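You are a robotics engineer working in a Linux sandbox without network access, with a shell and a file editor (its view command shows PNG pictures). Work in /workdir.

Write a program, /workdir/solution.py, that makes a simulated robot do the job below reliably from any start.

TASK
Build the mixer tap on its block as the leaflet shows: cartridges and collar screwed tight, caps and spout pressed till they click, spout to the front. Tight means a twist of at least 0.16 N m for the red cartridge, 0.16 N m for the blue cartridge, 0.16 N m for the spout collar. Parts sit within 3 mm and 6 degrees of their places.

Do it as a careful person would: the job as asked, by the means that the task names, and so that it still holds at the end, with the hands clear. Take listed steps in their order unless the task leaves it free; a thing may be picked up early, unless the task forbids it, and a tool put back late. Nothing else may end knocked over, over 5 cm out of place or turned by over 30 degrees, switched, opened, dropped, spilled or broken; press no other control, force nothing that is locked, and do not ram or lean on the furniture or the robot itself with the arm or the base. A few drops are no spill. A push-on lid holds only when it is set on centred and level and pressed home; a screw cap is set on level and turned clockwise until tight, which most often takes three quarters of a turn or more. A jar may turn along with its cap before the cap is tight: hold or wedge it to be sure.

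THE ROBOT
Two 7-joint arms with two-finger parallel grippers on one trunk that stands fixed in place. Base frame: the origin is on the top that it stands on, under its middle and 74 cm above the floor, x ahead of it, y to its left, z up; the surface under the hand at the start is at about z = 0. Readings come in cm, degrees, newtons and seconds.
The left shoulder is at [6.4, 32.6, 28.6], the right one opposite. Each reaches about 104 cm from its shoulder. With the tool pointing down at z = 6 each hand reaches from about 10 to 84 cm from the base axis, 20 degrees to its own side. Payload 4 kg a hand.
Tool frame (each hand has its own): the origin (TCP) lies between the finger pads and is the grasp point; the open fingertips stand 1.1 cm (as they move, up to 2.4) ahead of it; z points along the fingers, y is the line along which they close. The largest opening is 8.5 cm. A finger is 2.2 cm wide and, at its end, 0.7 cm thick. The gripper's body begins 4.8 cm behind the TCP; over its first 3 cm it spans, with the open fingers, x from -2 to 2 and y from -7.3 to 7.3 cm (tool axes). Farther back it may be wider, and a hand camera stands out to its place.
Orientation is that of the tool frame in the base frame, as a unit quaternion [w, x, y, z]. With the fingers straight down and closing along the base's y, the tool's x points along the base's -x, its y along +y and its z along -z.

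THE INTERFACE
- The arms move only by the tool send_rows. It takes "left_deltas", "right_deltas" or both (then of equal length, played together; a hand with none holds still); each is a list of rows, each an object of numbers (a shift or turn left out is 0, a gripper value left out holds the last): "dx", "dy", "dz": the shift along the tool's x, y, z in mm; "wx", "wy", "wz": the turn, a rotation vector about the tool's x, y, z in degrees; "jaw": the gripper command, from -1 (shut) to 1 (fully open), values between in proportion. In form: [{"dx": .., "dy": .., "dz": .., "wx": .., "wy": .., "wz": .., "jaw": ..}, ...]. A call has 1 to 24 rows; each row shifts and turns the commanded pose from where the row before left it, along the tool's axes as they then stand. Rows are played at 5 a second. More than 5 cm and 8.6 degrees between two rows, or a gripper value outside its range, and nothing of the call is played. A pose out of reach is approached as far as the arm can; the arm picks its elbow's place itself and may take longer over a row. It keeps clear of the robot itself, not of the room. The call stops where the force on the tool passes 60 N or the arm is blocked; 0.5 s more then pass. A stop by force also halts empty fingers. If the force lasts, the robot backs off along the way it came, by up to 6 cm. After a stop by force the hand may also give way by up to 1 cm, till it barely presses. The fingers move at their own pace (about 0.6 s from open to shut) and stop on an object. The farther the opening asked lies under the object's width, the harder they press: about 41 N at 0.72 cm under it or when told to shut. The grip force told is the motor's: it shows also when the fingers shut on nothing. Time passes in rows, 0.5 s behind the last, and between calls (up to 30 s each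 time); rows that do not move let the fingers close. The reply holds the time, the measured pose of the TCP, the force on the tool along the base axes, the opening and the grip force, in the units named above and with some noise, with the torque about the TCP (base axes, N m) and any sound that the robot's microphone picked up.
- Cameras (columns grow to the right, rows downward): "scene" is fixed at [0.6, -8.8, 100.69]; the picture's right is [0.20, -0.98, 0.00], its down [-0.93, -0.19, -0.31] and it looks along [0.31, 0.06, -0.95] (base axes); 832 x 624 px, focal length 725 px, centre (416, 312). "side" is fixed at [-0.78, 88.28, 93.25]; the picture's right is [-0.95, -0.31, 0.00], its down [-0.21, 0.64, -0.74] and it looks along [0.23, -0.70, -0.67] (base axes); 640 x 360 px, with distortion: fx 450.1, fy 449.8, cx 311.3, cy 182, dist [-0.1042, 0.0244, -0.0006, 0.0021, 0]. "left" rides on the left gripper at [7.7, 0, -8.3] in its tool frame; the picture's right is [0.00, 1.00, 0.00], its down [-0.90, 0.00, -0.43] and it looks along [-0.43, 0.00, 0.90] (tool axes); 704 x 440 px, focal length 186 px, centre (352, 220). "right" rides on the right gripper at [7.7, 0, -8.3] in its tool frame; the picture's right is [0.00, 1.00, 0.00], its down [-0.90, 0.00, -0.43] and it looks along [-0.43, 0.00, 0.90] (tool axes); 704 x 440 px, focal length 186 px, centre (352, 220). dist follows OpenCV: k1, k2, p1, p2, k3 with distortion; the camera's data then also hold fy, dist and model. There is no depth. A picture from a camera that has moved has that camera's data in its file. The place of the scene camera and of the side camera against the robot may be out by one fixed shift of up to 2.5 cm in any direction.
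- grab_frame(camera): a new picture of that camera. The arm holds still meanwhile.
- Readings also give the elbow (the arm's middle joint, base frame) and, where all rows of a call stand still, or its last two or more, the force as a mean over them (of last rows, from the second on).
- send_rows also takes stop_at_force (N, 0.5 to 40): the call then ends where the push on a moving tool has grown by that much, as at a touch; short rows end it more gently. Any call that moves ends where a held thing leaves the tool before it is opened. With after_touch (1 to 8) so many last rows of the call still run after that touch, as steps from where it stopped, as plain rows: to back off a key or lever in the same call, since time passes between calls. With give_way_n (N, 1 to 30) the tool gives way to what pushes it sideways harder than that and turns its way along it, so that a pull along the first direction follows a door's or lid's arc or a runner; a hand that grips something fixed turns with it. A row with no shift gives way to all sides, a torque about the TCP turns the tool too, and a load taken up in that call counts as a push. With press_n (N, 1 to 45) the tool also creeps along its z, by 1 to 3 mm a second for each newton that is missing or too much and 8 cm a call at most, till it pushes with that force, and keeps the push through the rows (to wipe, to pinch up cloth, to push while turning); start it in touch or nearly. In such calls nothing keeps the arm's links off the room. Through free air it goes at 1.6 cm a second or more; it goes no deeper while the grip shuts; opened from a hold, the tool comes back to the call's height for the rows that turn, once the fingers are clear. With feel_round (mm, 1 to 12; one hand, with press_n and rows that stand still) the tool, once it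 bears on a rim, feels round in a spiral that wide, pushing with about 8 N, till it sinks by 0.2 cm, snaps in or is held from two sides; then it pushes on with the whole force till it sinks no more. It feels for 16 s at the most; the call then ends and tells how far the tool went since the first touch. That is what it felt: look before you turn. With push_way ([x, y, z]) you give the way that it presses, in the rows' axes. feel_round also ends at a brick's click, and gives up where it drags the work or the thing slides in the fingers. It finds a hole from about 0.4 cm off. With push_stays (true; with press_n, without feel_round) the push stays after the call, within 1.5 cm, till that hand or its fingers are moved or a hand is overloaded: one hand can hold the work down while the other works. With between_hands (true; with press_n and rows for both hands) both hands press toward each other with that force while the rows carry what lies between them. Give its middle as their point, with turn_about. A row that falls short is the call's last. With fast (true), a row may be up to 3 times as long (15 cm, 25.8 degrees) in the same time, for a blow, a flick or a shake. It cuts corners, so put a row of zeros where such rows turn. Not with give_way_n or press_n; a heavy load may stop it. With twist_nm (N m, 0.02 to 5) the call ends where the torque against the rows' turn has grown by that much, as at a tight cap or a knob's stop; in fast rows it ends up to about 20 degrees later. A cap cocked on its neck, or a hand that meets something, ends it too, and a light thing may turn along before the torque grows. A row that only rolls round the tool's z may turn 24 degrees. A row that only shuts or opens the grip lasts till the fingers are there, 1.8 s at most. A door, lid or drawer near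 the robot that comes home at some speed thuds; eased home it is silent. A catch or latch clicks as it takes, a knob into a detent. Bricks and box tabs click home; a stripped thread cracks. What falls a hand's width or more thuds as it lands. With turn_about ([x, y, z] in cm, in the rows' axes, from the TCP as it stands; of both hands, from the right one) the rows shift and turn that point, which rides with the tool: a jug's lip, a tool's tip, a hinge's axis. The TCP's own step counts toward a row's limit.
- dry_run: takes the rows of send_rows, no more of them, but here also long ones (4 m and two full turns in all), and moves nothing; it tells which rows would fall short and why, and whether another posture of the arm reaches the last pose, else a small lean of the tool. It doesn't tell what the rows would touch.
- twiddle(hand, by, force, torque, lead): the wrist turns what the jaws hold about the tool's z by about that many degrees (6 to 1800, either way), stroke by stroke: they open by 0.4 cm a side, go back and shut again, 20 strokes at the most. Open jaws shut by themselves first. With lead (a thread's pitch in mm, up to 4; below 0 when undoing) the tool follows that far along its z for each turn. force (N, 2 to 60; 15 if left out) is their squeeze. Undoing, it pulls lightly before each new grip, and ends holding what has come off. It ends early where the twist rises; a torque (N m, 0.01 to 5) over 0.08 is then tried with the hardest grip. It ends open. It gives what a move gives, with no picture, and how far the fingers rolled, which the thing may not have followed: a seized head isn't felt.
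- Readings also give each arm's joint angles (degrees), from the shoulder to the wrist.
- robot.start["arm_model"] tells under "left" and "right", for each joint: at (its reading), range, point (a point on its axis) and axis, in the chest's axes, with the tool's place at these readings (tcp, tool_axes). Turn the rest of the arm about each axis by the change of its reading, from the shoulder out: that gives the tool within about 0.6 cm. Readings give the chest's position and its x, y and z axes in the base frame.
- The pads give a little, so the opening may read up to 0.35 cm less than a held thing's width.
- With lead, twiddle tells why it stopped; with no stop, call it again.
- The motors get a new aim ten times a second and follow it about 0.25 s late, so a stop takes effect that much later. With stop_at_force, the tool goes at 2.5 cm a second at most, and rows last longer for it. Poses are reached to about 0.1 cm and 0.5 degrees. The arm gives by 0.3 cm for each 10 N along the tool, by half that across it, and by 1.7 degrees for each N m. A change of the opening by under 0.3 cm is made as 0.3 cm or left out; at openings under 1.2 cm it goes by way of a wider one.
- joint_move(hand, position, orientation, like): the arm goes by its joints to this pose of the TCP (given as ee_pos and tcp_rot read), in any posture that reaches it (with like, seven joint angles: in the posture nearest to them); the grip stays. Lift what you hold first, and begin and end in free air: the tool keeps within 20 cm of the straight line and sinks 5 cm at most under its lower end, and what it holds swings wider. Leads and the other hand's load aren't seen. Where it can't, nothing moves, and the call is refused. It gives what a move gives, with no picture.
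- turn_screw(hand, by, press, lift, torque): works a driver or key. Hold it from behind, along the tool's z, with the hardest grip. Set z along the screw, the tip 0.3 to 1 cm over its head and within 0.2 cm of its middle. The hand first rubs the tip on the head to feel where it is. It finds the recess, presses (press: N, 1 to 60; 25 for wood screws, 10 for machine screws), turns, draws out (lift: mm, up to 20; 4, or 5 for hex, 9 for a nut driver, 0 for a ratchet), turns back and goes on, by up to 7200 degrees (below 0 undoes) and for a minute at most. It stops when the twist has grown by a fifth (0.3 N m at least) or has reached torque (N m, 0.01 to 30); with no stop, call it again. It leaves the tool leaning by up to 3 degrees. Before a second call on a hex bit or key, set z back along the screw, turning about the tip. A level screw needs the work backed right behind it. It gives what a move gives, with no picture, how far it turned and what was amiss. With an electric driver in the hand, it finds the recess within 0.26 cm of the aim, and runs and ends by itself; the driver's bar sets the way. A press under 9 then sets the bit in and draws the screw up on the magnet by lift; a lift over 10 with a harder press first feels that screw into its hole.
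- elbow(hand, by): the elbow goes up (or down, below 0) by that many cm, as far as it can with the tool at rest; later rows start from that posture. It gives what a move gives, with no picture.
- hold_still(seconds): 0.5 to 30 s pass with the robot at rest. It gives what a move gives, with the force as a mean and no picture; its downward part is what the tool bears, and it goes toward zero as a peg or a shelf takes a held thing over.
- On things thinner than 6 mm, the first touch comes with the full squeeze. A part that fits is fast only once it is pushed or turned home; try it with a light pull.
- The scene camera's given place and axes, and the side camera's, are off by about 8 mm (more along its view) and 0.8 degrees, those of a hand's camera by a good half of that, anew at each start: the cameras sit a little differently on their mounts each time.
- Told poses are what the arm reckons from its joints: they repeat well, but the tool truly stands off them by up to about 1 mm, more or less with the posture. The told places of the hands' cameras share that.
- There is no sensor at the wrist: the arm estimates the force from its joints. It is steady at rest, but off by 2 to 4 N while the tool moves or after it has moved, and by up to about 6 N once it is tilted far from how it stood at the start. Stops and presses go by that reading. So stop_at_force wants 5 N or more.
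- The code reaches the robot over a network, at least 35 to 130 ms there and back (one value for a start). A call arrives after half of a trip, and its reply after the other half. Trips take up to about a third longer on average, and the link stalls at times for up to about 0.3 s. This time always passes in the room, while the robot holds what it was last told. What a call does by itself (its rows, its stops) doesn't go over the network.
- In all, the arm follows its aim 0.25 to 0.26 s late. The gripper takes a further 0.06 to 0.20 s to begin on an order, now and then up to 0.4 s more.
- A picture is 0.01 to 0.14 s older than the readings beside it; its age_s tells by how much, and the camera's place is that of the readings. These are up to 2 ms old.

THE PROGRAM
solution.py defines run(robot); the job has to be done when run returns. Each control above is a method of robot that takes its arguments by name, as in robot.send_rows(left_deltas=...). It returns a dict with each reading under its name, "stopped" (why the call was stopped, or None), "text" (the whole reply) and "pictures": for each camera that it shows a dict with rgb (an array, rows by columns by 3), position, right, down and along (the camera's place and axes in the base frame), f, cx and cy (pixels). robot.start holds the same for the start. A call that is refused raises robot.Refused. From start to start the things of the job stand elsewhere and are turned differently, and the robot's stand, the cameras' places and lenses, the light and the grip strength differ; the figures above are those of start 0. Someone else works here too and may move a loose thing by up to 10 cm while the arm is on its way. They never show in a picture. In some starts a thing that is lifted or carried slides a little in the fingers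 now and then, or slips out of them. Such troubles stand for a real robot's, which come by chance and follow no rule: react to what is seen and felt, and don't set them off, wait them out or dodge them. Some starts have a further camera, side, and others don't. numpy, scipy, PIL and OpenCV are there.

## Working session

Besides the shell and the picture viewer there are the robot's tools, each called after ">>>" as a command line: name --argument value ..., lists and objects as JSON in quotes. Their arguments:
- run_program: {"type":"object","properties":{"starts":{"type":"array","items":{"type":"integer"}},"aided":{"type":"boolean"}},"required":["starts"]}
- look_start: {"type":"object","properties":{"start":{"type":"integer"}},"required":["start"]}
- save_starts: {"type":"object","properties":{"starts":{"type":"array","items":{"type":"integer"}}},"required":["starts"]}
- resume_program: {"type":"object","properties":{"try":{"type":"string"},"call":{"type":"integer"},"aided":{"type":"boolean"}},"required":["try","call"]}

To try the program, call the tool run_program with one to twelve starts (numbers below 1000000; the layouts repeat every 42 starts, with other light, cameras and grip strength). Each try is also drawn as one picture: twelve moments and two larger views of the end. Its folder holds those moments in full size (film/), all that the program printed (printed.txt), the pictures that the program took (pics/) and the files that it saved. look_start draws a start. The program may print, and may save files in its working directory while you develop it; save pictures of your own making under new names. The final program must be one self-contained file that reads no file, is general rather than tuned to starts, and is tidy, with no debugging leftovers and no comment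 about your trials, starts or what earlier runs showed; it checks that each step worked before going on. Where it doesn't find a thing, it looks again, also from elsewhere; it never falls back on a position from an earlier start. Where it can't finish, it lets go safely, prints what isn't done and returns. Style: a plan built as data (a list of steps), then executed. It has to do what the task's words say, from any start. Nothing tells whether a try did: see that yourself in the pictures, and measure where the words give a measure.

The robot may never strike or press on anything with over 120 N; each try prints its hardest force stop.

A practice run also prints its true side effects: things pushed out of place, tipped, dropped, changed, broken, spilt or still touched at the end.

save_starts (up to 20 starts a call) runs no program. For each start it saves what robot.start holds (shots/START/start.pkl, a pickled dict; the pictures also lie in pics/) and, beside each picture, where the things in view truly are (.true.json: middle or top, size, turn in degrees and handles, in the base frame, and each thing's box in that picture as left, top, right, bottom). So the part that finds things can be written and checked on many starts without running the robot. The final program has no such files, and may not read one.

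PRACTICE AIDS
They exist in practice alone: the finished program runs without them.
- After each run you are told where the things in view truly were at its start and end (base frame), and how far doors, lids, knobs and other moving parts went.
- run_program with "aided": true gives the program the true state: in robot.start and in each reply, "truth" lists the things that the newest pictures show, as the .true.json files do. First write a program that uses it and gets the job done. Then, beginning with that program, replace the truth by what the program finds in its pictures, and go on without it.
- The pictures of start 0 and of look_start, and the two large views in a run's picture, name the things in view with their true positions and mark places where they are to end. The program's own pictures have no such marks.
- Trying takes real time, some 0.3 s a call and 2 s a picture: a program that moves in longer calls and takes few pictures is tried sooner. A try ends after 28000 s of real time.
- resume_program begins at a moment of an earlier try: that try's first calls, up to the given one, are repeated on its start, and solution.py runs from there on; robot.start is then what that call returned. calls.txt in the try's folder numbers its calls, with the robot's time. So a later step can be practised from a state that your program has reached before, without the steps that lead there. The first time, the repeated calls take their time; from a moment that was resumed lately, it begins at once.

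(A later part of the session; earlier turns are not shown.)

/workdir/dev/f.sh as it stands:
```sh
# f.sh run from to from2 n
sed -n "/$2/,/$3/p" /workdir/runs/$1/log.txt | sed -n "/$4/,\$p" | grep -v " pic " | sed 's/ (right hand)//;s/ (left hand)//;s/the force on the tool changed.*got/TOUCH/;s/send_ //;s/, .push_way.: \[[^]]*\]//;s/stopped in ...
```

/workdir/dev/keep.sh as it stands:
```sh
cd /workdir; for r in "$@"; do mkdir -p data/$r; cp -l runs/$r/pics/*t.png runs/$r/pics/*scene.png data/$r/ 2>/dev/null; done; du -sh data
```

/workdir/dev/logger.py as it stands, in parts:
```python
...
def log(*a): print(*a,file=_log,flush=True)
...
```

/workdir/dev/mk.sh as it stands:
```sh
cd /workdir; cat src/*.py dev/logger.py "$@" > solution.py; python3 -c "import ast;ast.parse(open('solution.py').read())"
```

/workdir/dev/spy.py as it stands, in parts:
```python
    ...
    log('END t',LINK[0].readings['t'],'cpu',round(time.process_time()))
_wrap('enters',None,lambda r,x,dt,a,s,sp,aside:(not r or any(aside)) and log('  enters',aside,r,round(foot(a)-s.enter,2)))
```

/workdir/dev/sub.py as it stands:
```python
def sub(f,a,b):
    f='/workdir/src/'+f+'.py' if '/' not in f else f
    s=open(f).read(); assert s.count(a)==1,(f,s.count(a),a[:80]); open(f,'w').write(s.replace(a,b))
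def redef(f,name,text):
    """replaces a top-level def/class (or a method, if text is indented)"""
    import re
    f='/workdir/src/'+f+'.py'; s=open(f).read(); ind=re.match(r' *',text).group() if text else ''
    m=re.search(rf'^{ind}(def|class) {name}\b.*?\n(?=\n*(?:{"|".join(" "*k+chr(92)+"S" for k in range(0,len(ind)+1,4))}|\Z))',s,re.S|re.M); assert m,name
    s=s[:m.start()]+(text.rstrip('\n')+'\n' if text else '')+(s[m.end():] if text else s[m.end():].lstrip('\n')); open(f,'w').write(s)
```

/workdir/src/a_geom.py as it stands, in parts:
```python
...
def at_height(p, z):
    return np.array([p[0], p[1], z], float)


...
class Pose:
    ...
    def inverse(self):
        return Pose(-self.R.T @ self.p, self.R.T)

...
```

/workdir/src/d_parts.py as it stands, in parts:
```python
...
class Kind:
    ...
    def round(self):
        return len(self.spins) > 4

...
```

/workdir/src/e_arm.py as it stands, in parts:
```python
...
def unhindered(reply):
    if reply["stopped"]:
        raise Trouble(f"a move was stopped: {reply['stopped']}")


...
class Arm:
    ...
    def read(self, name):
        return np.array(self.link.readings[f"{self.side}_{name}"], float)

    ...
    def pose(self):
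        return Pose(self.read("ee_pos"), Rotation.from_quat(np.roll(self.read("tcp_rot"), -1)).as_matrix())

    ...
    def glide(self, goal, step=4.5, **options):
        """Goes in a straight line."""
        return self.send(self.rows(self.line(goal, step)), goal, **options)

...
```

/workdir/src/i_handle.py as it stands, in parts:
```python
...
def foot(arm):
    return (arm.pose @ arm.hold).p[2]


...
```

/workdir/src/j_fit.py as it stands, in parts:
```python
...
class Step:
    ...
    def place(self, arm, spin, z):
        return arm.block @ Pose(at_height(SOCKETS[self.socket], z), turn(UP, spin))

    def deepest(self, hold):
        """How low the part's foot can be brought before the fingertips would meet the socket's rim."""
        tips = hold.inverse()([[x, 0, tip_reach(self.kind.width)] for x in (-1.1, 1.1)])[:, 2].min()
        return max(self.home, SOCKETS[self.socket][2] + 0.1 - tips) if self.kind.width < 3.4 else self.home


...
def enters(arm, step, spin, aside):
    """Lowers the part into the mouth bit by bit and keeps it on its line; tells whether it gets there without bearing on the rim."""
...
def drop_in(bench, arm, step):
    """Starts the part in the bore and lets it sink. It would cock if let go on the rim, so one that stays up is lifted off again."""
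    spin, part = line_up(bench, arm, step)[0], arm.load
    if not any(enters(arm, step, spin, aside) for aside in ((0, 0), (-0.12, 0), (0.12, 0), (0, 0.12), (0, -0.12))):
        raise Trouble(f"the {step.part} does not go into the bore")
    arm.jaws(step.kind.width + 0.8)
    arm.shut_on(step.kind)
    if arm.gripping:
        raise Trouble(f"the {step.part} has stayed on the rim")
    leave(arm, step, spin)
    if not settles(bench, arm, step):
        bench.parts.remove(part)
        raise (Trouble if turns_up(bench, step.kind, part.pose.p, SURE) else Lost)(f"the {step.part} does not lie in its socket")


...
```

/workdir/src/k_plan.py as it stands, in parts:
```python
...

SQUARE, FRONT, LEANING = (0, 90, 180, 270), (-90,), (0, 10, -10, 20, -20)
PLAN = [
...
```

>>> run_program --starts '[9,2]' --aided true

```text
start 9: the program ran to its end; ended at 1387 s after 1028 calls; force stops 0; side effects: none; picture: runs/033_start9/film.png
truly, at the start (base frame, cm): mixer body middle [27.3, 4.3, 3.6], turned 154.0 degrees; inlet filter middle [31.8, 37.9, 1.6], turned 174.0 degrees; valve seal middle [47.6, 21.7, 1.5], turned -165.0 degrees; chrome shroud middle [17.7, 36.4, 2.0], turned -86.0 degrees; cross handle middle [41.1, 25.7, 1.9], turned -91.0 degrees; inlet filter middle [51.1, -31.5, 0.6], turned 93.0 degrees; valve seal middle [42.1, -27.8, 1.5], turned 123.0 degrees; chrome shroud middle [20.7, -39.3, 2.1], turned -1.0 degrees; cross handle middle [23.4, -17.4, 1.9], turned -165.0 degrees; spout seal middle [34.2, 19.7, 0.5], turned -170.0 degrees; spout bush middle [43.1, 35.9, 1.8], turned -6.0 degrees; red cartridge middle [33.1, 25.0, 4.0], turned 89.0 degrees; red index cap middle [27.7, 33.8, 1.7], turned -106.0 degrees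; blue cartridge middle [30.9, -20.3, 4.0], turned 86.0 degrees; blue index cap middle [22.7, -30.8, 1.7], turned 86.0 degrees; spout collar middle [47.8, 34.7, 2.0], turned 89.0 degrees
truly, at the end (base frame, cm): mixer body middle [27.3, 4.3, 3.6], turned 154.0 degrees; inlet filter middle [19.2, 8.1, 4.6], turned -54.0 degrees; valve seal middle [19.1, 8.1, 5.7], turned -80.0 degrees; chrome shroud middle [17.7, 36.4, 2.0], turned -86.0 degrees; cross handle middle [41.1, 25.7, 1.9], turned -91.0 degrees; inlet filter middle [35.4, 0.4, 4.6], turned 138.0 degrees; valve seal middle [35.4, 0.4, 6.7], turned 148.0 degrees; chrome shroud middle [20.7, -39.3, 2.1], turned -1.0 degrees; cross handle middle [23.4, -17.4, 1.9], turned -165.0 degrees; spout seal middle [27.2, 4.2, 4.5], turned 77.0 degrees; spout bush middle [43.1, 35.9, 1.8], turned -6.0 degrees; red cartridge middle [33.1, 25.0, 4.0], turned 89.0 degrees; red index cap middle [27.7, 33.8, 1.7], turned -106.0 degrees; blue cartridge middle [30.9, -20.3, 4.0], turned 86.0 degrees; blue index cap middle [22.7, -30.8, 1.7], turned 86.0 degrees; spout collar middle [47.8, 34.7, 2.0], turned 89.0 degrees
inlet filter (blue socket): the inlet filter does not go into the bore; trying again
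valve seal (red socket): the valve seal has stayed on the rim; trying again
valve seal (red socket): the valve seal has slipped; trying again
valve seal (red socket): the valve seal does not go into the bore; trying again
valve seal (red socket): the valve seal does not go into the bore; trying again
valve seal (red socket): the valve seal does not go into the bore; trying again
valve seal (red socket): the valve seal does not go into the bore; trying again
valve seal (red socket): the valve seal does not go into the bore; trying again
valve seal (red socket): the valve seal does not go into the bore; trying again
valve seal (red socket): the valve seal does not go into the bore; trying again
spout seal (spout socket): the spout seal has stayed on the rim; trying again

start 2: the program ran to its end; ended at 942 s after 619 calls; force stops 0; side effects: none; picture: runs/033_start2/film.png
truly, at the start (base frame, cm): mixer body middle [30.2, -19.6, 3.6], turned -15.0 degrees; inlet filter middle [31.3, 13.0, 1.6], turned -100.0 degrees; valve seal middle [19.1, 24.3, 0.5], turned -35.0 degrees; chrome shroud middle [33.3, 18.1, 3.8], turned -96.0 degrees; cross handle middle [38.2, 8.3, 1.9], turned -92.0 degrees; inlet filter middle [43.5, -45.9, 1.6], turned 153.0 degrees; valve seal middle [22.9, -42.8, 1.5], turned 176.0 degrees; chrome shroud middle [44.8, -38.8, 3.8], turned -16.0 degrees; cross handle middle [36.0, -45.1, 1.9], turned -21.0 degrees; spout seal middle [22.3, 6.7, 1.5], turned -138.0 degrees; spout bush middle [25.1, 13.3, 1.8], turned 41.0 degrees; red cartridge middle [30.2, 7.7, 4.0], turned 88.0 degrees; red index cap middle [23.0, 18.9, 1.7], turned 88.0 degrees; blue cartridge middle [27.5, -38.3, 4.0], turned 82.0 degrees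; blue index cap middle [18.5, -48.1, 1.7], turned 82.0 degrees; spout collar middle [45.0, 17.2, 2.0], turned 88.0 degrees
truly, at the end (base frame, cm): mixer body middle [30.2, -19.6, 3.6], turned -15.0 degrees; valve seal middle [38.9, -21.9, 5.7], turned -7.0 degrees; chrome shroud middle [33.3, 18.1, 3.8], turned -96.0 degrees; cross handle middle [38.2, 8.3, 1.9], turned -92.0 degrees; inlet filter middle [38.9, -21.9, 4.6], turned -57.0 degrees; valve seal middle [21.6, -17.3, 5.7], turned 7.0 degrees; chrome shroud middle [44.8, -38.8, 3.8], turned -16.0 degrees; cross handle middle [36.0, -45.1, 1.9], turned -21.0 degrees; spout seal middle [30.2, -19.6, 4.5], turned -138.0 degrees; spout bush middle [25.1, 13.3, 1.8], turned 41.0 degrees; red cartridge middle [30.2, 7.7, 4.0], turned 88.0 degrees; red index cap middle [23.0, 18.9, 1.7], turned 88.0 degrees; blue cartridge middle [27.5, -38.3, 4.0], turned 82.0 degrees; blue index cap middle [18.5, -48.1, 1.7], turned 82.0 degrees; spout collar middle [45.0, 17.2, 2.0], turned 88.0 degrees; swan-neck spout middle [35.4, -51.0, 9.6], turned -98.0 degrees
inlet filter (red socket): the inlet filter does not go into the bore; trying again
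inlet filter (blue socket): the fingers did not shut on the inlet filter; trying again
inlet filter (blue socket): the inlet filter does not go into the bore; trying again
valve seal (red socket): the valve seal has stayed on the rim; trying again
valve seal (blue socket): the valve seal has stayed on the rim; trying again
valve seal (blue socket): the valve seal has slipped; trying again
```

```bash
cd /workdir && sh dev/keep.sh 033_start9 033_start2; W=1100 sh dev/d.sh 033_start9 033_start2 | sed 's/enters //g;s/False/F/g;s/the valve seal//g;s/the inlet filter//g;s/SET DOWN [a-z]* [a-z]*/SD/g'
```

```text
1.6G	data
== 033_start9
stock 72 shr*1.3 OFF(e0.24 tilt 88/90); SURVEYED spout [ 45.08 -32.91 1. ] 1.72 180 32s; 
filter red 138:; take r c0.4; bore 0.48; OK z4.6; 
filter blue 218:; take l c0.1; (0, 0) F -0.04; (-0.12, 0) F -0.04; (0.12, 0) F -0.07; (0, 0.12) F -0.04; (0, -0.12) F -0.04; !!  does not go into the bore; 
filter blue 280:; SD; take l c0.2; bore 0.32; OK z4.6; 
seal red 347:; take r p20 c1.6; !!  has stayed on the rim; 
seal red 394:; !!  has slipped; 
seal red 394:; LOOK AROUND [35.37 0.64 13.03]; stock 264 MISS(valve seal t23); in bore F 0.22; in bore F 0.22; take l c0.0; socket True [-0. -0.05] 0.6; (0, 0) F 0.08; (-0.12, 0) F 0.05; (0.12, 0) F 0.02; (0, 0.12) F 0.03; (0, -0.12) F 0.04; !!  does not go into the bore; 
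seal red 506:; SD; take l c0.2; (0, 0) F 0.07; (-0.12, 0) F 0.04; (0.12, 0) F 0.05; (0, 0.12) F 0.04; (0, -0.12) F 0.04; !!  does not go into the bore; 
seal red 586:; SD; take r c0.2; (0, 0) F 0.05; (-0.12, 0) F 0.04; (0.12, 0) F 0.05; (0, 0.12) F -0.0; (0, -0.12) F -0.01; !!  does not go into the bore; 
seal red 684:; SD; take l c0.1; (0, 0) F 0.02; (-0.12, 0) F 0.01; (0.12, 0) F 0.01; (0, 0.12) F 0.02; (0, -0.12) F 0.0; !!  does not go into the bore; 
seal red 769:; SD; take r c0.2; (0, 0) F 0.04; (-0.12, 0) F 0.04; (0.12, 0) F 0.03; (0, 0.12) F 0.04; (0, -0.12) F -0.04; !!  does not go into the bore; 
seal red 871:; SD; stock 646 EXTRA(valve seal 1.0 [39. 20. 2.]); take l c0.1; (0, 0) F -0.04; (-0.12, 0) F -0.03; (0.12, 0) F -0.04; (0, 0.12) F -0.04; (0, -0.12) F -0.06; !!  does not go into the bore; 
seal red 965:; SD; take r c0.3; (0, 0) F -0.06; (-0.12, 0) F -0.07; (0.12, 0) F -0.06; (0, 0.12) F -0.07; (0, -0.12) F -0.07; !!  does not go into the bore; 
seal red 1074:; SD; take l c0.1; (0, 0) F -0.06; (-0.12, 0) F -0.07; (0.12, 0) F -0.06; (0, 0.12) F -0.08; (0, -0.12) True -0.07; !!  has stayed on the rim;  has stayed on the rim; 
seal blue 1168:; SD; take r c0.3; (0, 0) F -0.06; (-0.12, 0) F -0.01; (0.12, 0) True -0.25; bore 0.49; OK z5.7; 
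seal spout 1269:; stock 950 EXTRA(valve seal 0.9 [39. 20. 1.]); take l c1.3; socket True [-0.02 0.04] 0.55; (0, 0) F -0.09; (-0.12, 0) True -0.26; !! the spout seal has stayed on the rim; 
seal spout 1321:; SD; take l c0.2; bore 0.92; OK z4.5; END t 1386.4 cpu 97; 
== 033_start2
SURVEYED spout [ 40.82 -51.8 1. ] 1.74 180 11s; 
filter red 143:; take l c0.3; (0, 0) F -0.08; (-0.12, 0) F -0.01; (0.12, 0) F -0.17; (0, 0.12) F -0.09; (0, -0.12) F -0.08; !!  does not go into the bore; 
filter red 223:; SD; take r c0.1; bore 0.41; OK z4.6; 
filter blue 300:; take r c0.2; !! the fingers did not shut on ; 
filter blue 325:; LOOK AROUND [ 43.52 -45.88 1.58]; take r c0.3; HAND [-0.01, 0.05, 0.17, 0.0]; (0, 0) F 0.16; (-0.12, 0) F 0.16; (0.12, 0) F 0.16; (0, 0.12) F 0.15; (0, -0.12) F 0.14; !!  does not go into the bore; 
filter blue 419:; SD; take r c0.2; bore 0.43; OK z4.6; 
seal red 481:; take r p10 c1.0; (0, 0) F -0.1; (-0.12, 0) True -0.18; !!  has stayed on the rim; 
seal red 534:; SD; take r c0.1; bore 0.47; OK z5.7; 
seal blue 603:; take l p20 c1.6; !!  has stayed on the rim; 
seal blue 659:; SD; 438 l joint t 664.7 [43.07, -11.81, 14.1] F [-0.5, -1.1, -1.0] Tz 0.23 o 1.52 0 q [61 42 1 81 23 55 91] stopped (left hand): the held thing left the tool heard: thud; !!  has slipped; 
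seal blue 664:; LOOK AROUND [ 43.07 -11.81 14.1 ]; stock 462 MISS(valve seal t90); LOOK AROUND [ 41.49 -19.44 2.71]; RESURVEY 1; REARRANGE valve seal; take r t88 p42 c3.3; SD; take r c0.2; bore 0.47; OK z5.7; 
seal spout 882:; take l c0.0; (0, 0) F -0.08; (-0.12, 0) True -0.34; bore 0.92; OK z4.5; END t 941.4 cpu 72; 
```

```bash
cd /workdir && W=150 sh dev/f.sh 033_start2 "STEP inlet filter blue" "STEP valve" "take inlet" 48 | sed 's/ F \[\([^,]*\), \([^,]*\), / F /'
```

```text
take inlet filter right [ 43.52 -45.9    1.58] tilt 0 tool 0 hold [0.   0.   2.94] cost 0.2 | true [43.5, -45.9, 1.6] tilt 0 yaw 153.0 z [1.0, 2.2]
187 r  [38.62, -34.63, 19.52] F -0.9] o 1.45 0 
188 r joint  [43.55, -45.93, 19.39] F -1.0] o 1.45 0 
189 r  [43.5, -45.88, 7.38] F 0.0] o 1.45 0 
190 r  [43.49, -45.88, 7.42] F -0.1] o 3.24 0 
  sighted [0.01 0.03] 0.53
192 r {'saf': 7} [43.48, -45.92, 3.87] F -0.7] o 3.24 0 
193 r  [43.47, -45.92, 3.87] F -0.6] o 1.03 0 
194 r  [43.47, -45.92, 3.87] F -0.6] o 1.03 0 
195 r  [43.47, -45.92, 3.87] F -0.7] o 3.24 0 
TROUBLE in take : the fingers did not shut on the inlet filter
STEP inlet filter blue cpu 25
196 r  [43.55, -45.91, 12.87] F -0.6] o 3.24 0 
197 r  [43.53, -45.89, 12.85] F -1.0] o 1.45 0 
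198 r  [43.49, -45.97, 20.4] F -1.3] o 1.45 0 
199 r joint  [41.35, -42.97, 20.34] F -2.2] o 1.45 0 
200 r  [41.44, -42.94, 17.45] F -1.1] o 1.45 0 
202 r joint  [48.04, -38.53, 12.48] F -1.6] o 1.45 0 
204 r joint  [38.63, -34.48, 12.23] F -0.6] o 1.45 0 
stock 205 1s fil1.6 shr1.6 han1.5 blots 1
LOOK AROUND [ 43.52 -45.88   1.58]
206 r joint  [44.68, -33.83, 13.65] F -1.6] o 1.45 0 
208 r joint  [30.53, -33.92, 13.69] F -2.2] o 1.45 0 
210 r  [30.55, -33.89, 22.75] F -1.6] o 1.45 0 
211 r joint  [32.59, -59.67, 22.66] F -0.4] o 1.45 0 
212 r  [32.63, -59.67, 13.67] F -0.8] o 1.45 0 
214 r joint  [49.26, -60.5, 13.61] F -2.2] o 1.45 0 
stock 215 5s fil1.6 shr1.5 han1.2 blots 1
216 r  [49.24, -60.51, 22.72] F -1.3] o 1.45 0 
217 r joint  [34.71, -38.94, 22.71] F -0.9] o 1.45 0 
218 r  [34.67, -38.99, 12.16] F -1.0] o 1.45 0 
220 r joint  [42.47, -32.46, 12.48] F -0.8] o 1.45 0 
222 r joint  [35.06, -28.12, 12.23] F -0.8] o 1.45 0 
stock 223 1s fil1.7 shr1.5 han1.5 blots 1
take inlet filter right [ 40.83 -39.58   1.58] tilt 0 tool 0 hold [0.   0.   2.94] cost 0.3 | true [40.8, -39.5, 1.6] tilt 0 yaw 161.0 z [1.0, 2.2]
224 r joint  [40.81, -39.54, 11.93] F -0.4] o 1.45 0 
225 r  [40.84, -39.56, 7.41] F -1.1] o 1.45 0 
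226 r  [40.83, -39.56, 7.41] F -1.1] o 3.24 0 
  sighted [-0.01  0.01] 0.65
228 r {'saf': 7} [40.85, -39.58, 3.89] F -1.2] o 3.24 0 
229 r  [40.84, -39.58, 3.88] F -1.4] o 1.89 28 
230 r  [40.81, -39.55, 8.42] F -1.8] o 1.89 28 
231 r  [40.83, -39.6, 12.94] F -1.7] o 1.89 28 
232 r joint  [38.88, -21.85, 13.07] F -2.9] o 1.89 28 
  true in hand (array([-0.01,  0.05,  0.17]), 0)
234 r {'saf': 14} [38.51, -22.13, 10.53] F -0.9] o 1.89 28 
  lined up; spins 36
235 r  [38.56, -22.12, 10.31] F -2.1] o 1.89 27 
```

```bash
cd /workdir && python3 - <<'E'
exec(open('dev/sub.py').read())
redef('j_fit','enters','''def enters(arm, step, spin):
    """Lowers the part into the mouth bit by bit and keeps it centred; tells whether it gets there without bearing on the rim."""
    forces = []
    for z in (step.enter + 0.28, *np.linspace(step.enter + 0.12, max(step.deepest(arm.hold), step.enter - 0.27), 6)):
        goal = step.place(arm, spin, z) @ arm.hold.inverse()
        unhindered(arm.glide(Pose(at_height(arm.aim.p + 0.5 * (goal.p - arm.pose.p), goal.p[2]), goal.R)))
        forces.append(arm.read("contact_force")[2])
        if forces[-1] > max(forces[:3]) + 1.6:
            return False
    return True
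''')
sub('j_fit','''    if not any(enters(arm, step, spin, aside) for aside in ((0, 0), (-0.12, 0), (0.12, 0), (0, 0.12), (0, -0.12))):''','''    if not enters(arm, step, spin):''')
s=open('src/k_plan.py').read()
s=s.replace('SQUARE, FRONT, LEANING = (0, 90, 180, 270), (-90,), (0, 10, -10, 20, -20)','SQUARE, FRONT, SLIGHT, LEANING = (0, 90, 180, 270), (-90,), (0, 10, -10), (0, 10, -10, 20, -20)')
import re
s=re.sub(r'(Step\("\w+ seal".*pitches=)LEANING',r'\1SLIGHT',s)
open('src/k_plan.py','w').write(s)
sub('dev/spy.py','''lambda r,x,dt,a,s,sp,aside:(not r or any(aside)) and log('  enters',aside,r,round(foot(a)-s.enter,2)))''','''lambda r,x,dt,a,s,sp:r or log('  touch',round(foot(a)-s.enter,2)))''')
E
sed -n 7,26p src/k_plan.py; cat src/d_search.py
```

```text
SQUARE, FRONT, SLIGHT, LEANING = (0, 90, 180, 270), (-90,), (0, 10, -10), (0, 10, -10, 20, -20)
PLAN = [
    Step("inlet filter", "red", drop_in, 7.2, 4.0, 4.0, pitches=LEANING),
    Step("inlet filter", "blue", drop_in, 7.2, 4.0, 4.0, pitches=LEANING),
    Step("valve seal", "red", drop_in, 7.2, 5.2, 5.2, pitches=SLIGHT),
    Step("valve seal", "blue", drop_in, 7.2, 5.2, 5.2, pitches=SLIGHT),
    Step("red cartridge", "red", screw_on, 7.2, 6.75, 6.35),
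    Step("blue cartridge", "blue", screw_on, 7.2, 6.75, 6.35),
    Step("chrome shroud", "red", press_on, 12.2, 4.0, 4.0),
    Step("chrome shroud", "blue", press_on, 12.2, 4.0, 4.0),
    Step("cross handle", "red", press_on, 12.2, 9.6, 9.6, SQUARE),
    Step("cross handle", "blue", press_on, 12.2, 9.6, 9.6, SQUARE),
    Step("red index cap", "red", click_on, 12.2, 11.6, 11.4),
    Step("blue index cap", "blue", click_on, 12.2, 11.6, 11.4),
    Step("spout seal", "spout", drop_in, 6.6, 4.0, 4.0, pitches=SLIGHT),
    Step("spout bush", "spout", press_on, 6.6, 6.25, 5.0),
    Step("spout collar", "spout", screw_on, 6.6, 5.85, 5.4),
    Step("spout", "spout", click_on, 7.3, 5.15, 4.0, FRONT, (0, 8, -8, 15, -15)),
]



# ----------------------------------------------------------------------------------------------
# Finding the parts
# ----------------------------------------------------------------------------------------------

HUES = {"red": 0.0, "orange": -42.0, "blue": 128.0}
FAIR, SURE = 0.7, 1.2       # merits of a match


def paint_match(view, points, paint):
    """From -1 to 1: how well the picture's colour at the points suits a paint."""
    r, g, b = np.moveaxis(np.log(view.colour(points) + 14), -1, 0)
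    strength, light = np.hypot(r - g, b - g), (r + g + b) / 3 - view.brightness
    if paint in HUES:
        miss = np.abs(wrap(np.degrees(np.arctan2(b - g, r - g)) - HUES[paint]))
        return np.clip(np.minimum(strength / 0.15 - 2, (24 - miss) / 8), -1, 1)
    match = np.minimum((0.36 - strength) / 0.1, {"black": -(light + 0.75) / 0.2, "light": (light + 1.0) / 0.3, "grey": (light + 1.4) / 0.3}[paint])
    return np.clip(match, -1, 1)


def paint_score(kind, pose, views, screens=()):
    """How well the end of the part's first piece, and its body, show the kind's paint."""
    tube, matches = kind.pieces[0], []
    ring = (max(tube.bore, 0.45 * tube.radius) + tube.radius) / 2 * np.array([heading(a) for a in range(0, 360, 30)])
    for view in views:
        height = pose.inverse()(view.eye)[2]
        points = pose(ring + np.clip(height, tube.low + 0.12, tube.high - 0.12) * UP)
        seen = view.sees(points)
        for piece in [*placed(kind.pieces[1:], pose), *screens]:
            seen &= ~piece.blocks(points, view.eye)
        matches += list(paint_match(view, points[seen], kind.paint))
    return (np.sum(matches) + (kind.paint == "grey")) / (len(matches) + 2)


def merit_of(kind, pose, views, screens=()):
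    """How strongly the pictures speak for a part in this pose: by how much of its outline shows, and by its colour."""
    found = length = 0.0
    for view in views:
        _, uv, normals, weight = outline(kind.pieces, pose, view, 0.15, screens)
        found += 0.15 * weight @ (sample(view.edges, uv)[:, :2] * doubled(normals)).sum(-1)
        length += 0.15 * weight.sum()
    paint = np.clip(0.6 + 0.8 * paint_score(kind, pose, views, screens), 0, 1.3 if kind.paint in HUES else 1)
    return paint / kind.contrast * found / (length + 4) ** 0.6 / (len(views) + 0.5) ** 0.4


def ways_to_rest(kind):
    """Turns in which a part may stand, lean on an edge, lie, or stand on its head."""
    step = 30 if kind.height < 2 else 12 if kind.round else 45
    tilts = (14, 27) if not kind.round else (14, 90) if kind.height > 5 else (32, 48, 90)
    turns = [np.eye(3)] + [turn(heading(a), tilt) for tilt in tilts for a in range(0, 180 if tilt == 90 and kind.reversible else 360, step)]
    turns += [] if kind.reversible else [turn(X, 180)]
    return np.array([R @ turn(UP, spin) for R in turns for spin in ((0,) if kind.round else range(0, 90, 13))])


def underside(kind, R):
    """How far under its middle a part's lowest point lies, when it is turned so."""
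    pieces = placed(kind.pieces, Pose(-R @ (kind.height / 2 * UP), R))
    return -min(piece.frame(z * UP)[2] - min(piece.radius, kind.width / 2) * norm(piece.frame.axis[:2])
                for piece in pieces for z in (piece.low, piece.high))


def near(solids, place, reach):
    return [solid for solid in solids if solid.distance(place) < reach]


def best_views(views, place, count=5):
    """The nearest views that show a place."""
    around = place + np.array([X, -X, Y, -Y, UP, -UP])
    return sorted((view for view in views if view.sees(around).all() and norm(view.eye - place) < 42), key=lambda view: norm(view.eye - place))[:count]


def settle(kind, pose, views, screens, floors):
    """Refines a part's pose, and sets it square on one of the floors if it nearly stands or lies there."""
    centred = placed(kind.pieces, offset(0, 0, -kind.height / 2))
    pose = refine(centred, pose @ offset(0, 0, kind.height / 2), views, (0.5, 0.5, 0.3, 8, 8, 8), screens, (3, 2.2, 1.6, 1.2), 0.25)
    if kind.reversible and pose.axis[2] < 0:
        pose = Pose(pose.p, pose.R @ turn(X, 180))
    leans = pose.p[2] - underside(kind, pose.R) > floors[0] - 0.3 and angle_between(pose.axis, UP) > 9
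    options = [(pose, 0.95 if len(floors) > 1 else 0.8)] if leans else []
    for axis in (UP, -UP, unit(at_height(pose.axis, 0))):
        if angle_between(pose.axis, axis) < 14:
            R = swing(pose.axis, axis) @ pose.R
            rest = Pose(at_height(pose.p, min(np.add(floors, underside(kind, R)), key=lambda z: abs(z - pose.p[2]))), R)
            options.append((refine(centred, rest, views, (0.5, 0.5, 0, 0, 0, 8), screens, (2, 1.4, 1), 0.2), 1.0))
    poses = [(pose @ offset(0, 0, -kind.height / 2), trust * (0.85 if pose.axis[2] < -0.5 else 1)) for pose, trust in options]
    return [Part(kind, pose, trust * merit_of(kind, pose, views, screens)) for pose, trust in poses]


def match_kind(kind, middles, turns, reach, views, screens, floors):
    """The likeliest poses of this kind of part, near these places of its middle and turns."""
    places = np.array([at_height(middle, floors[0] + underside(kind, R)) - kind.height / 2 * R[:, 2] for middle, R in zip(middles, turns)])
    shifts, nudges = np.vstack([grid(reach, 0.15) + (z - floors[0]) * UP for z in {*floors, np.mean(floors)}]), grid(0.6, 0.1)
    scores = scan(kind.pieces, views, places, turns, shifts, screens, 0.25)
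    found = []
    for k in np.argsort(-scores.max(1))[:1 + len(turns) // 15]:
        if scores[k].max() > max(0.1, 0.7 * scores.max()):
            place = places[k] + shifts[scores[k].argmax()]
            place += nudges[scan(kind.pieces, views, place[None], turns[k][None], nudges, screens, 0.25)[0].argmax()]
            found += settle(kind, Pose(place, turns[k]), views, screens, floors)
    return found


def match_blot(kind, blot, upright, views, screens, floors):
    """The likeliest poses of this kind of part at a blot. A long part that lies makes its blots at its ends."""
    if np.mean([(paint_match(view, blot + 1.7 * UP + grid(2.0, 0.3), kind.paint) > 0.3).sum() > 4 for view in views]) < 0.4:
        return []
    guesses = [(blot + along * R[:, 2], R) for R in ways_to_rest(kind) if R[2, 2] > 0.99 or not upright
               for along in ((-2.2, 2.2) if kind.height * norm(R[:2, 2]) > 5 else (0,))]
    return match_kind(kind, *map(np.array, zip(*guesses)), 0.8 + 0.8 * kind.radius, views, screens, floors)


def unexplained(views, known, region):
    """Places in the region at which all views show curved edges that belong to nothing known, the strongest first."""
    totals, counts = np.zeros((2, 2, *MAP.shape[:2]), np.float32)
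    for view in views:
        free = view.free.copy()
        for piece in known:
            cv2.fillConvexPoly(free, view.hull(piece.corners()), 0)
        free = cv2.erode(free, np.ones((7, 7), np.uint8))
        power = norm(view.edges[..., 2:]) + 1e-9
        edges = view.edges[..., 2:] * (np.clip(np.sqrt(power) / 0.07 - 0.3, 0, 1) * free / power)[..., None]
        spread = 0.55 * view.focal[0] / view.eye[2]
        strength = np.maximum(cv2.GaussianBlur(norm(edges), (0, 0), spread) - norm(cv2.GaussianBlur(edges, (0, 0), spread)), 0)
        for k, z in enumerate((1.6, 5.5)):
            uv = view.project(MAP + z * UP)
            weight = sample(free, uv) / norm(MAP + z * UP - view.eye) ** 3
            totals[k] += weight * np.log(cv2.GaussianBlur(sample(strength, uv), (0, 0), 0.6 / CELL) + 0.003)
            counts[k] += weight
    field = (np.exp(totals / (counts + 1e-12)) * (counts > 36.0 ** -3)).max(0) * region(MAP)
    cells = np.argwhere((field == cv2.dilate(field, np.ones((7, 7), np.uint8))) & (field > 0.06))
    blots = [MAP[tuple(cell)] for cell in sorted(cells, key=lambda cell: -field[tuple(cell)])]
    return [blot for blot in blots if not near(known, blot + 1.7 * UP, 0.5)]


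def overlap(a, b):
    return any(gaps(load_balls(one.pieces) * [1, 1, 1, 0.4], other.pieces).min() < 0 for one, other in ((a, b), (b, a)))


def find_parts(views, wanted, missing, earlier, known, region, floors_at):
    """The wanted kinds of parts, as far as the views show them. Those that clearly stand upright are found first.
    A fair match is enough for the kinds that are not known to lie elsewhere. Earlier finds get the benefit of the doubt."""
    chosen, found, tried = [], [], []
    for upright, kinds, least in ((True, wanted, SURE), (False, missing, SURE), (False, missing, FAIR)):
        def lacks(kind):
            return kinds.count(kind) > sum(part.kind is kind for part in chosen)

        solids = known + [piece for part in chosen for piece in part.pieces]
        sought = [kind for kind in dict.fromkeys(kinds) if lacks(kind)]
        for blot in unexplained(views, solids, region)[:6 + 3 * len(sought)] if sought else ():
            close = best_views(views, blot + 2 * UP)
            if close and not any(norm(blot - other) < 1 for other in tried):
                tried += [] if upright else [blot]
                for kind in sought:
                    found += match_blot(kind, blot, upright, close, near(solids, blot, 12), floors_at(blot))
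        for part in sorted(found + earlier * (not upright), key=lambda part: -part.merit * (1.15 if part in earlier else 1)):
            if part.merit > least and lacks(part.kind) and not any(overlap(part, other) for other in chosen):
                chosen.append(part)
    return chosen
```

```bash
cd /workdir && sh dev/mk.sh dev/spy.py && df -h /workdir | tail -1
```

```text
/dev/vda        252G  5.1G   77G   7% /
```

>>> run_program --starts '[1,6,7,45,9,15]' --aided true

```text
start 1: the program ran to its end; ended at 1588 s after 806 calls; force stops 0; side effects: none; picture: runs/034_start1/film.png
truly, at the start (base frame, cm): mixer body middle [28.3, -9.8, 3.6], turned -179.0 degrees; inlet filter middle [18.7, 8.7, 0.6], turned -77.0 degrees; valve seal middle [18.4, 20.5, 1.5], turned -127.0 degrees; chrome shroud middle [30.4, 20.7, 3.8], turned 24.0 degrees; cross handle middle [37.4, 16.0, 1.9], turned -87.0 degrees; inlet filter middle [22.8, -29.6, 0.6], turned 61.0 degrees; valve seal middle [52.8, -35.0, 0.5], turned -143.0 degrees; chrome shroud middle [31.7, -41.5, 3.8], turned -145.0 degrees; cross handle middle [48.1, -28.3, 1.2], turned 106.0 degrees; spout seal middle [29.7, 10.1, 1.1], turned 114.0 degrees; spout bush middle [40.1, 32.5, 1.2], turned -175.0 degrees; red cartridge middle [29.5, 14.7, 4.0], turned 93.0 degrees; red index cap middle [21.4, 25.3, 1.7], turned 93.0 degrees; blue cartridge middle [32.7, -34.3, 4.0], turned 92.0 degrees; blue index cap middle [25.7, -45.6, 1.7], turned 92.0 degrees; spout collar middle [43.4, 25.5, 2.0], turned 93.0 degrees
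truly, at the end (base frame, cm): mixer body middle [28.3, -9.8, 3.6], turned -179.0 degrees; inlet filter middle [37.3, -9.6, 4.6], turned -70.0 degrees; valve seal middle [19.2, -9.9, 5.7], turned -142.0 degrees; chrome shroud middle [37.4, -9.7, 6.8], turned -4.0 degrees; cross handle middle [37.3, -9.6, 10.5], turned -89.0 degrees; inlet filter middle [19.3, -9.9, 4.6], turned 63.0 degrees; valve seal middle [37.3, -9.6, 5.7], turned -97.0 degrees; chrome shroud middle [19.3, -9.9, 6.8], turned -74.0 degrees; cross handle middle [19.3, -9.9, 10.5], turned -180.0 degrees; spout seal middle [28.3, -9.7, 4.5], turned -161.0 degrees; spout bush middle [28.3, -9.8, 5.8], turned -64.0 degrees; red cartridge middle [37.3, -9.6, 9.3], turned -173.0 degrees; red index cap middle [37.3, -9.6, 12.1], turned 55.0 degrees; blue cartridge middle [19.3, -9.9, 9.3], turned -153.0 degrees; blue index cap middle [19.3, -9.9, 12.1], turned -177.0 degrees; spout collar middle [28.3, -9.8, 6.4], turned 117.0 degrees
The tap is built.

start 6: the program ran to its end; ended at 1906 s after 932 calls; force stops 0; side effects: none; picture: runs/034_start6/film.png
truly, at the start (base frame, cm): mixer body middle [27.5, -5.3, 3.6], turned 172.0 degrees; inlet filter middle [43.7, 40.8, 0.9], turned 173.0 degrees; valve seal middle [26.0, 40.7, 1.5], turned -97.0 degrees; chrome shroud middle [32.4, 32.2, 3.8], turned 137.0 degrees; cross handle middle [39.0, 25.5, 1.9], turned -179.0 degrees; inlet filter middle [42.7, -24.6, 1.6], turned 25.0 degrees; valve seal middle [16.1, -17.1, 0.9], turned 4.0 degrees; chrome shroud middle [33.1, -29.5, 3.8], turned -180.0 degrees; cross handle middle [15.0, -26.0, 1.9], turned 75.0 degrees; spout seal middle [40.1, 19.0, 0.5], turned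 146.0 degrees; spout bush middle [45.3, 22.0, 1.8], turned 114.0 degrees; red cartridge middle [32.7, 25.3, 4.0], turned 83.0 degrees; red index cap middle [26.5, 37.1, 1.7], turned 83.0 degrees; blue cartridge middle [23.7, -23.9, 2.5], turned -39.0 degrees; blue index cap middle [15.9, -35.0, 1.7], turned -58.0 degrees; spout collar middle [48.3, 33.6, 2.0], turned 83.0 degrees
truly, at the end (base frame, cm): mixer body middle [27.5, -5.4, 3.6], turned 172.0 degrees; inlet filter middle [18.5, -4.2, 4.6], turned -58.0 degrees; valve seal middle [18.7, -4.1, 5.7], turned -171.0 degrees; chrome shroud middle [18.6, -4.1, 6.8], turned 68.0 degrees; cross handle middle [36.4, -6.6, 10.5], turned 172.0 degrees; inlet filter middle [36.3, -6.6, 4.6], turned 51.0 degrees; valve seal middle [36.4, -6.5, 5.7], turned 170.0 degrees; chrome shroud middle [36.4, -6.7, 6.8], turned -59.0 degrees; cross handle middle [18.6, -4.1, 10.5], turned 172.0 degrees; spout seal middle [27.5, -5.4, 4.5], turned 96.0 degrees; spout bush middle [27.5, -5.4, 5.8], turned 76.0 degrees; red cartridge middle [36.4, -6.6, 9.3], turned 145.0 degrees; red index cap middle [36.4, -6.6, 12.1], turned -114.0 degrees; blue cartridge middle [18.6, -4.1, 9.3], turned 58.0 degrees; blue index cap middle [18.6, -4.1, 12.1], turned -176.0 degrees; spout collar middle [27.5, -5.4, 6.4], turned 148.0 degrees
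The tap is built.

start 7: the program ran to its end; ended at 1893 s after 923 calls; force stops 0; side effects: none; picture: runs/034_start7/film.png
truly, at the start (base frame, cm): mixer body middle [24.9, -10.0, 3.6], turned -179.0 degrees; inlet filter middle [39.1, 31.5, 1.6], turned -58.0 degrees; valve seal middle [29.0, 22.2, 1.5], turned -138.0 degrees; chrome shroud middle [20.2, 37.1, 2.0], turned -163.0 degrees; cross handle middle [37.7, 23.3, 1.9], turned -100.0 degrees; inlet filter middle [14.2, -41.3, 0.6], turned 87.0 degrees; valve seal middle [24.6, -42.4, 1.5], turned 156.0 degrees; chrome shroud middle [28.8, -22.3, 2.1], turned -8.0 degrees; cross handle middle [42.8, -36.4, 1.9], turned -99.0 degrees; spout seal middle [48.4, 31.9, 1.0], turned 76.0 degrees; spout bush middle [32.2, 33.7, 1.2], turned -177.0 degrees; red cartridge middle [30.3, 17.2, 4.0], turned 86.0 degrees; red index cap middle [24.3, 25.8, 1.7], turned 137.0 degrees; blue cartridge middle [27.1, -30.7, 4.0], turned 86.0 degrees; blue index cap middle [18.9, -41.2, 1.7], turned 86.0 degrees; spout collar middle [45.5, 26.2, 2.0], turned 86.0 degrees
truly, at the end (base frame, cm): mixer body middle [24.9, -10.0, 3.6], turned -179.0 degrees; inlet filter middle [16.0, -10.2, 4.6], turned -133.0 degrees; valve seal middle [34.0, -9.8, 5.7], turned -163.0 degrees; chrome shroud middle [34.0, -9.8, 6.8], turned -134.0 degrees; cross handle middle [33.9, -9.8, 10.5], turned -178.0 degrees; inlet filter middle [33.9, -9.8, 4.6], turned 79.0 degrees; valve seal middle [16.0, -10.2, 5.7], turned 92.0 degrees; chrome shroud middle [15.9, -10.3, 6.8], turned 81.0 degrees; cross handle middle [15.9, -10.2, 10.5], turned 1.0 degrees; spout seal middle [24.9, -10.1, 4.5], turned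 166.0 degrees; spout bush middle [24.9, -10.1, 5.8], turned -84.0 degrees; red cartridge middle [33.9, -9.8, 9.3], turned 141.0 degrees; red index cap middle [33.9, -9.8, 12.1], turned 109.0 degrees; blue cartridge middle [15.9, -10.2, 9.3], turned 139.0 degrees; blue index cap middle [15.9, -10.2, 12.1], turned 88.0 degrees; spout collar middle [24.9, -10.0, 6.4], turned 168.0 degrees
The tap is built.

start 45: the program ran to its end; ended at 1517 s after 804 calls; force stops 0; side effects: none; picture: runs/034_start45/film.png
truly, at the start (base frame, cm): mixer body middle [33.0, -32.0, 3.6], turned -133.0 degrees; inlet filter middle [16.7, -16.5, 1.6], turned 72.0 degrees; valve seal middle [16.6, 3.2, 0.5], turned -53.0 degrees; chrome shroud middle [19.5, -6.1, 3.8], turned 126.0 degrees; cross handle middle [31.6, -4.8, 1.9], turned -51.0 degrees; inlet filter middle [62.6, -51.1, 1.6], turned 107.0 degrees; valve seal middle [64.6, -47.4, 1.5], turned 142.0 degrees; chrome shroud middle [50.0, -57.3, 3.8], turned 106.0 degrees; cross handle middle [68.9, -40.9, 1.9], turned -127.0 degrees; spout seal middle [25.4, 9.8, 1.0], turned -128.0 degrees; spout bush middle [23.0, 2.3, 1.8], turned 166.0 degrees; red cartridge middle [27.9, -11.1, 2.5], turned 110.0 degrees; red index cap middle [13.1, -6.6, 1.7], turned 129.0 degrees; blue cartridge middle [54.5, -48.7, 4.0], turned 122.0 degrees; blue index cap middle [53.9, -62.0, 1.7], turned 122.0 degrees; spout collar middle [30.9, 6.4, 2.0], turned 129.0 degrees
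truly, at the end (base frame, cm): mixer body middle [33.0, -32.0, 3.6], turned -133.0 degrees; inlet filter middle [26.9, -38.6, 4.6], turned -2.0 degrees; chrome shroud middle [26.9, -38.7, 6.8], turned 54.0 degrees; cross handle middle [39.2, -25.4, 10.5], turned -133.0 degrees; inlet filter middle [39.2, -25.4, 4.6], turned 164.0 degrees; valve seal middle [39.2, -25.4, 5.7], turned 178.0 degrees; chrome shroud middle [39.1, -25.5, 6.8], turned 141.0 degrees; cross handle middle [26.9, -38.7, 10.5], turned -133.0 degrees; spout bush middle [33.1, -32.0, 5.8], turned 103.0 degrees; red cartridge middle [39.1, -25.4, 9.3], turned -30.0 degrees; red index cap middle [39.1, -25.4, 12.1], turned 65.0 degrees; blue cartridge middle [26.9, -38.6, 9.3], turned -160.0 degrees; blue index cap middle [26.9, -38.6, 12.1], turned 140.0 degrees; spout collar middle [33.0, -32.0, 6.4], turned -173.0 degrees; swan-neck spout middle [29.3, -28.7, 13.8], turned -132.0 degrees; spout board middle [60.3, -51.5, 2.0], turned -58.0 degrees
The tap is built.

start 9: the program ran to its end; ended at 1690 s after 876 calls; force stops 0; side effects: none; picture: runs/034_start9/film.png
truly, at the start (base frame, cm): mixer body middle [27.3, 4.3, 3.6], turned 154.0 degrees; inlet filter middle [31.8, 37.9, 1.6], turned 174.0 degrees; valve seal middle [47.6, 21.7, 1.5], turned -165.0 degrees; chrome shroud middle [17.7, 36.4, 2.0], turned -86.0 degrees; cross handle middle [41.1, 25.7, 1.9], turned -91.0 degrees; inlet filter middle [51.1, -31.5, 0.6], turned 93.0 degrees; valve seal middle [42.1, -27.8, 1.5], turned 123.0 degrees; chrome shroud middle [20.7, -39.3, 2.1], turned -1.0 degrees; cross handle middle [23.4, -17.4, 1.9], turned -165.0 degrees; spout seal middle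 [34.2, 19.7, 0.5], turned -170.0 degrees; spout bush middle [43.1, 35.9, 1.8], turned -6.0 degrees; red cartridge middle [33.1, 25.0, 4.0], turned 89.0 degrees; red index cap middle [27.7, 33.8, 1.7], turned -106.0 degrees; blue cartridge middle [30.9, -20.3, 4.0], turned 86.0 degrees; blue index cap middle [22.7, -30.8, 1.7], turned 86.0 degrees; spout collar middle [47.8, 34.7, 2.0], turned 89.0 degrees
truly, at the end (base frame, cm): mixer body middle [27.3, 4.2, 3.6], turned 154.0 degrees; inlet filter middle [19.2, 8.2, 4.6], turned 105.0 degrees; valve seal middle [19.2, 8.1, 5.7], turned -14.0 degrees; chrome shroud middle [35.4, 0.3, 6.8], turned -10.0 degrees; cross handle middle [35.4, 0.4, 10.5], turned -116.0 degrees; inlet filter middle [35.3, 0.3, 4.6], turned 136.0 degrees; valve seal middle [35.4, 0.3, 5.7], turned 165.0 degrees; chrome shroud middle [19.3, 8.1, 6.8], turned 9.0 degrees; cross handle middle [19.2, 8.2, 10.5], turned 154.0 degrees; spout seal middle [27.3, 4.2, 4.5], turned -142.0 degrees; spout bush middle [27.3, 4.2, 5.8], turned -62.0 degrees; red cartridge middle [35.4, 0.3, 9.3], turned 125.0 degrees; red index cap middle [35.4, 0.3, 12.1], turned 69.0 degrees; blue index cap middle [19.2, 8.1, 12.1], turned 101.0 degrees; spout collar middle [27.3, 4.2, 6.4], turned 133.0 degrees; swan-neck spout middle [29.5, 8.7, 13.8], turned 154.0 degrees
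valve seal (blue socket): the valve seal does not go into the bore; trying again
The tap is built.

start 15: the program ran to its end; ended at 1817 s after 893 calls; force stops 0; side effects: none; picture: runs/034_start15/film.png
truly, at the start (base frame, cm): mixer body middle [24.3, -6.6, 3.6], turned 148.0 degrees; inlet filter middle [20.9, 31.2, 0.6], turned 172.0 degrees; valve seal middle [46.3, 24.4, 1.5], turned -45.0 degrees; chrome shroud middle [22.3, 24.5, 3.8], turned 23.0 degrees; cross handle middle [40.6, 20.5, 1.9], turned -93.0 degrees; inlet filter middle [41.1, -33.5, 1.6], turned 75.0 degrees; valve seal middle [46.1, -24.8, 1.5], turned -127.0 degrees; chrome shroud middle [18.7, -47.0, 2.1], turned 167.0 degrees; cross handle middle [49.0, -33.1, 1.2], turned 174.0 degrees; spout seal middle [52.1, 22.1, 0.5], turned -164.0 degrees; spout bush middle [40.7, 14.6, 1.3], turned 3.0 degrees; red cartridge middle [32.6, 20.1, 4.0], turned 87.0 degrees; red index cap middle [25.6, 31.4, 1.7], turned 87.0 degrees; blue cartridge middle [29.8, -27.5, 4.0], turned 88.0 degrees; blue index cap middle [22.0, -38.3, 1.7], turned 88.0 degrees; spout collar middle [47.5, 29.4, 2.0], turned 87.0 degrees
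truly, at the end (base frame, cm): mixer body middle [24.3, -6.7, 3.6], turned 148.0 degrees; valve seal middle [31.9, -11.3, 5.7], turned -90.0 degrees; chrome shroud middle [32.0, -11.3, 6.8], turned -8.0 degrees; cross handle middle [31.9, -11.4, 10.5], turned -121.0 degrees; inlet filter middle [31.9, -11.4, 4.6], turned 117.0 degrees; valve seal middle [16.6, -2.0, 5.7], turned -76.0 degrees; chrome shroud middle [16.7, -2.0, 6.8], turned -62.0 degrees; cross handle middle [16.6, -1.9, 10.5], turned -121.0 degrees; spout seal middle [24.3, -6.7, 4.5], turned 142.0 degrees; spout bush middle [24.3, -6.7, 5.8], turned -74.0 degrees; red cartridge middle [31.9, -11.4, 9.3], turned 129.0 degrees; red index cap middle [31.9, -11.4, 12.1], turned 56.0 degrees; blue cartridge middle [16.6, -1.9, 9.3], turned -140.0 degrees; blue index cap middle [16.6, -1.9, 12.1], turned 69.0 degrees; spout collar middle [24.3, -6.7, 6.4], turned 139.0 degrees; swan-neck spout middle [26.9, -2.4, 13.8], turned 148.0 degrees
chrome shroud (blue socket): the chrome shroud has slipped; trying again
The tap is built.
```

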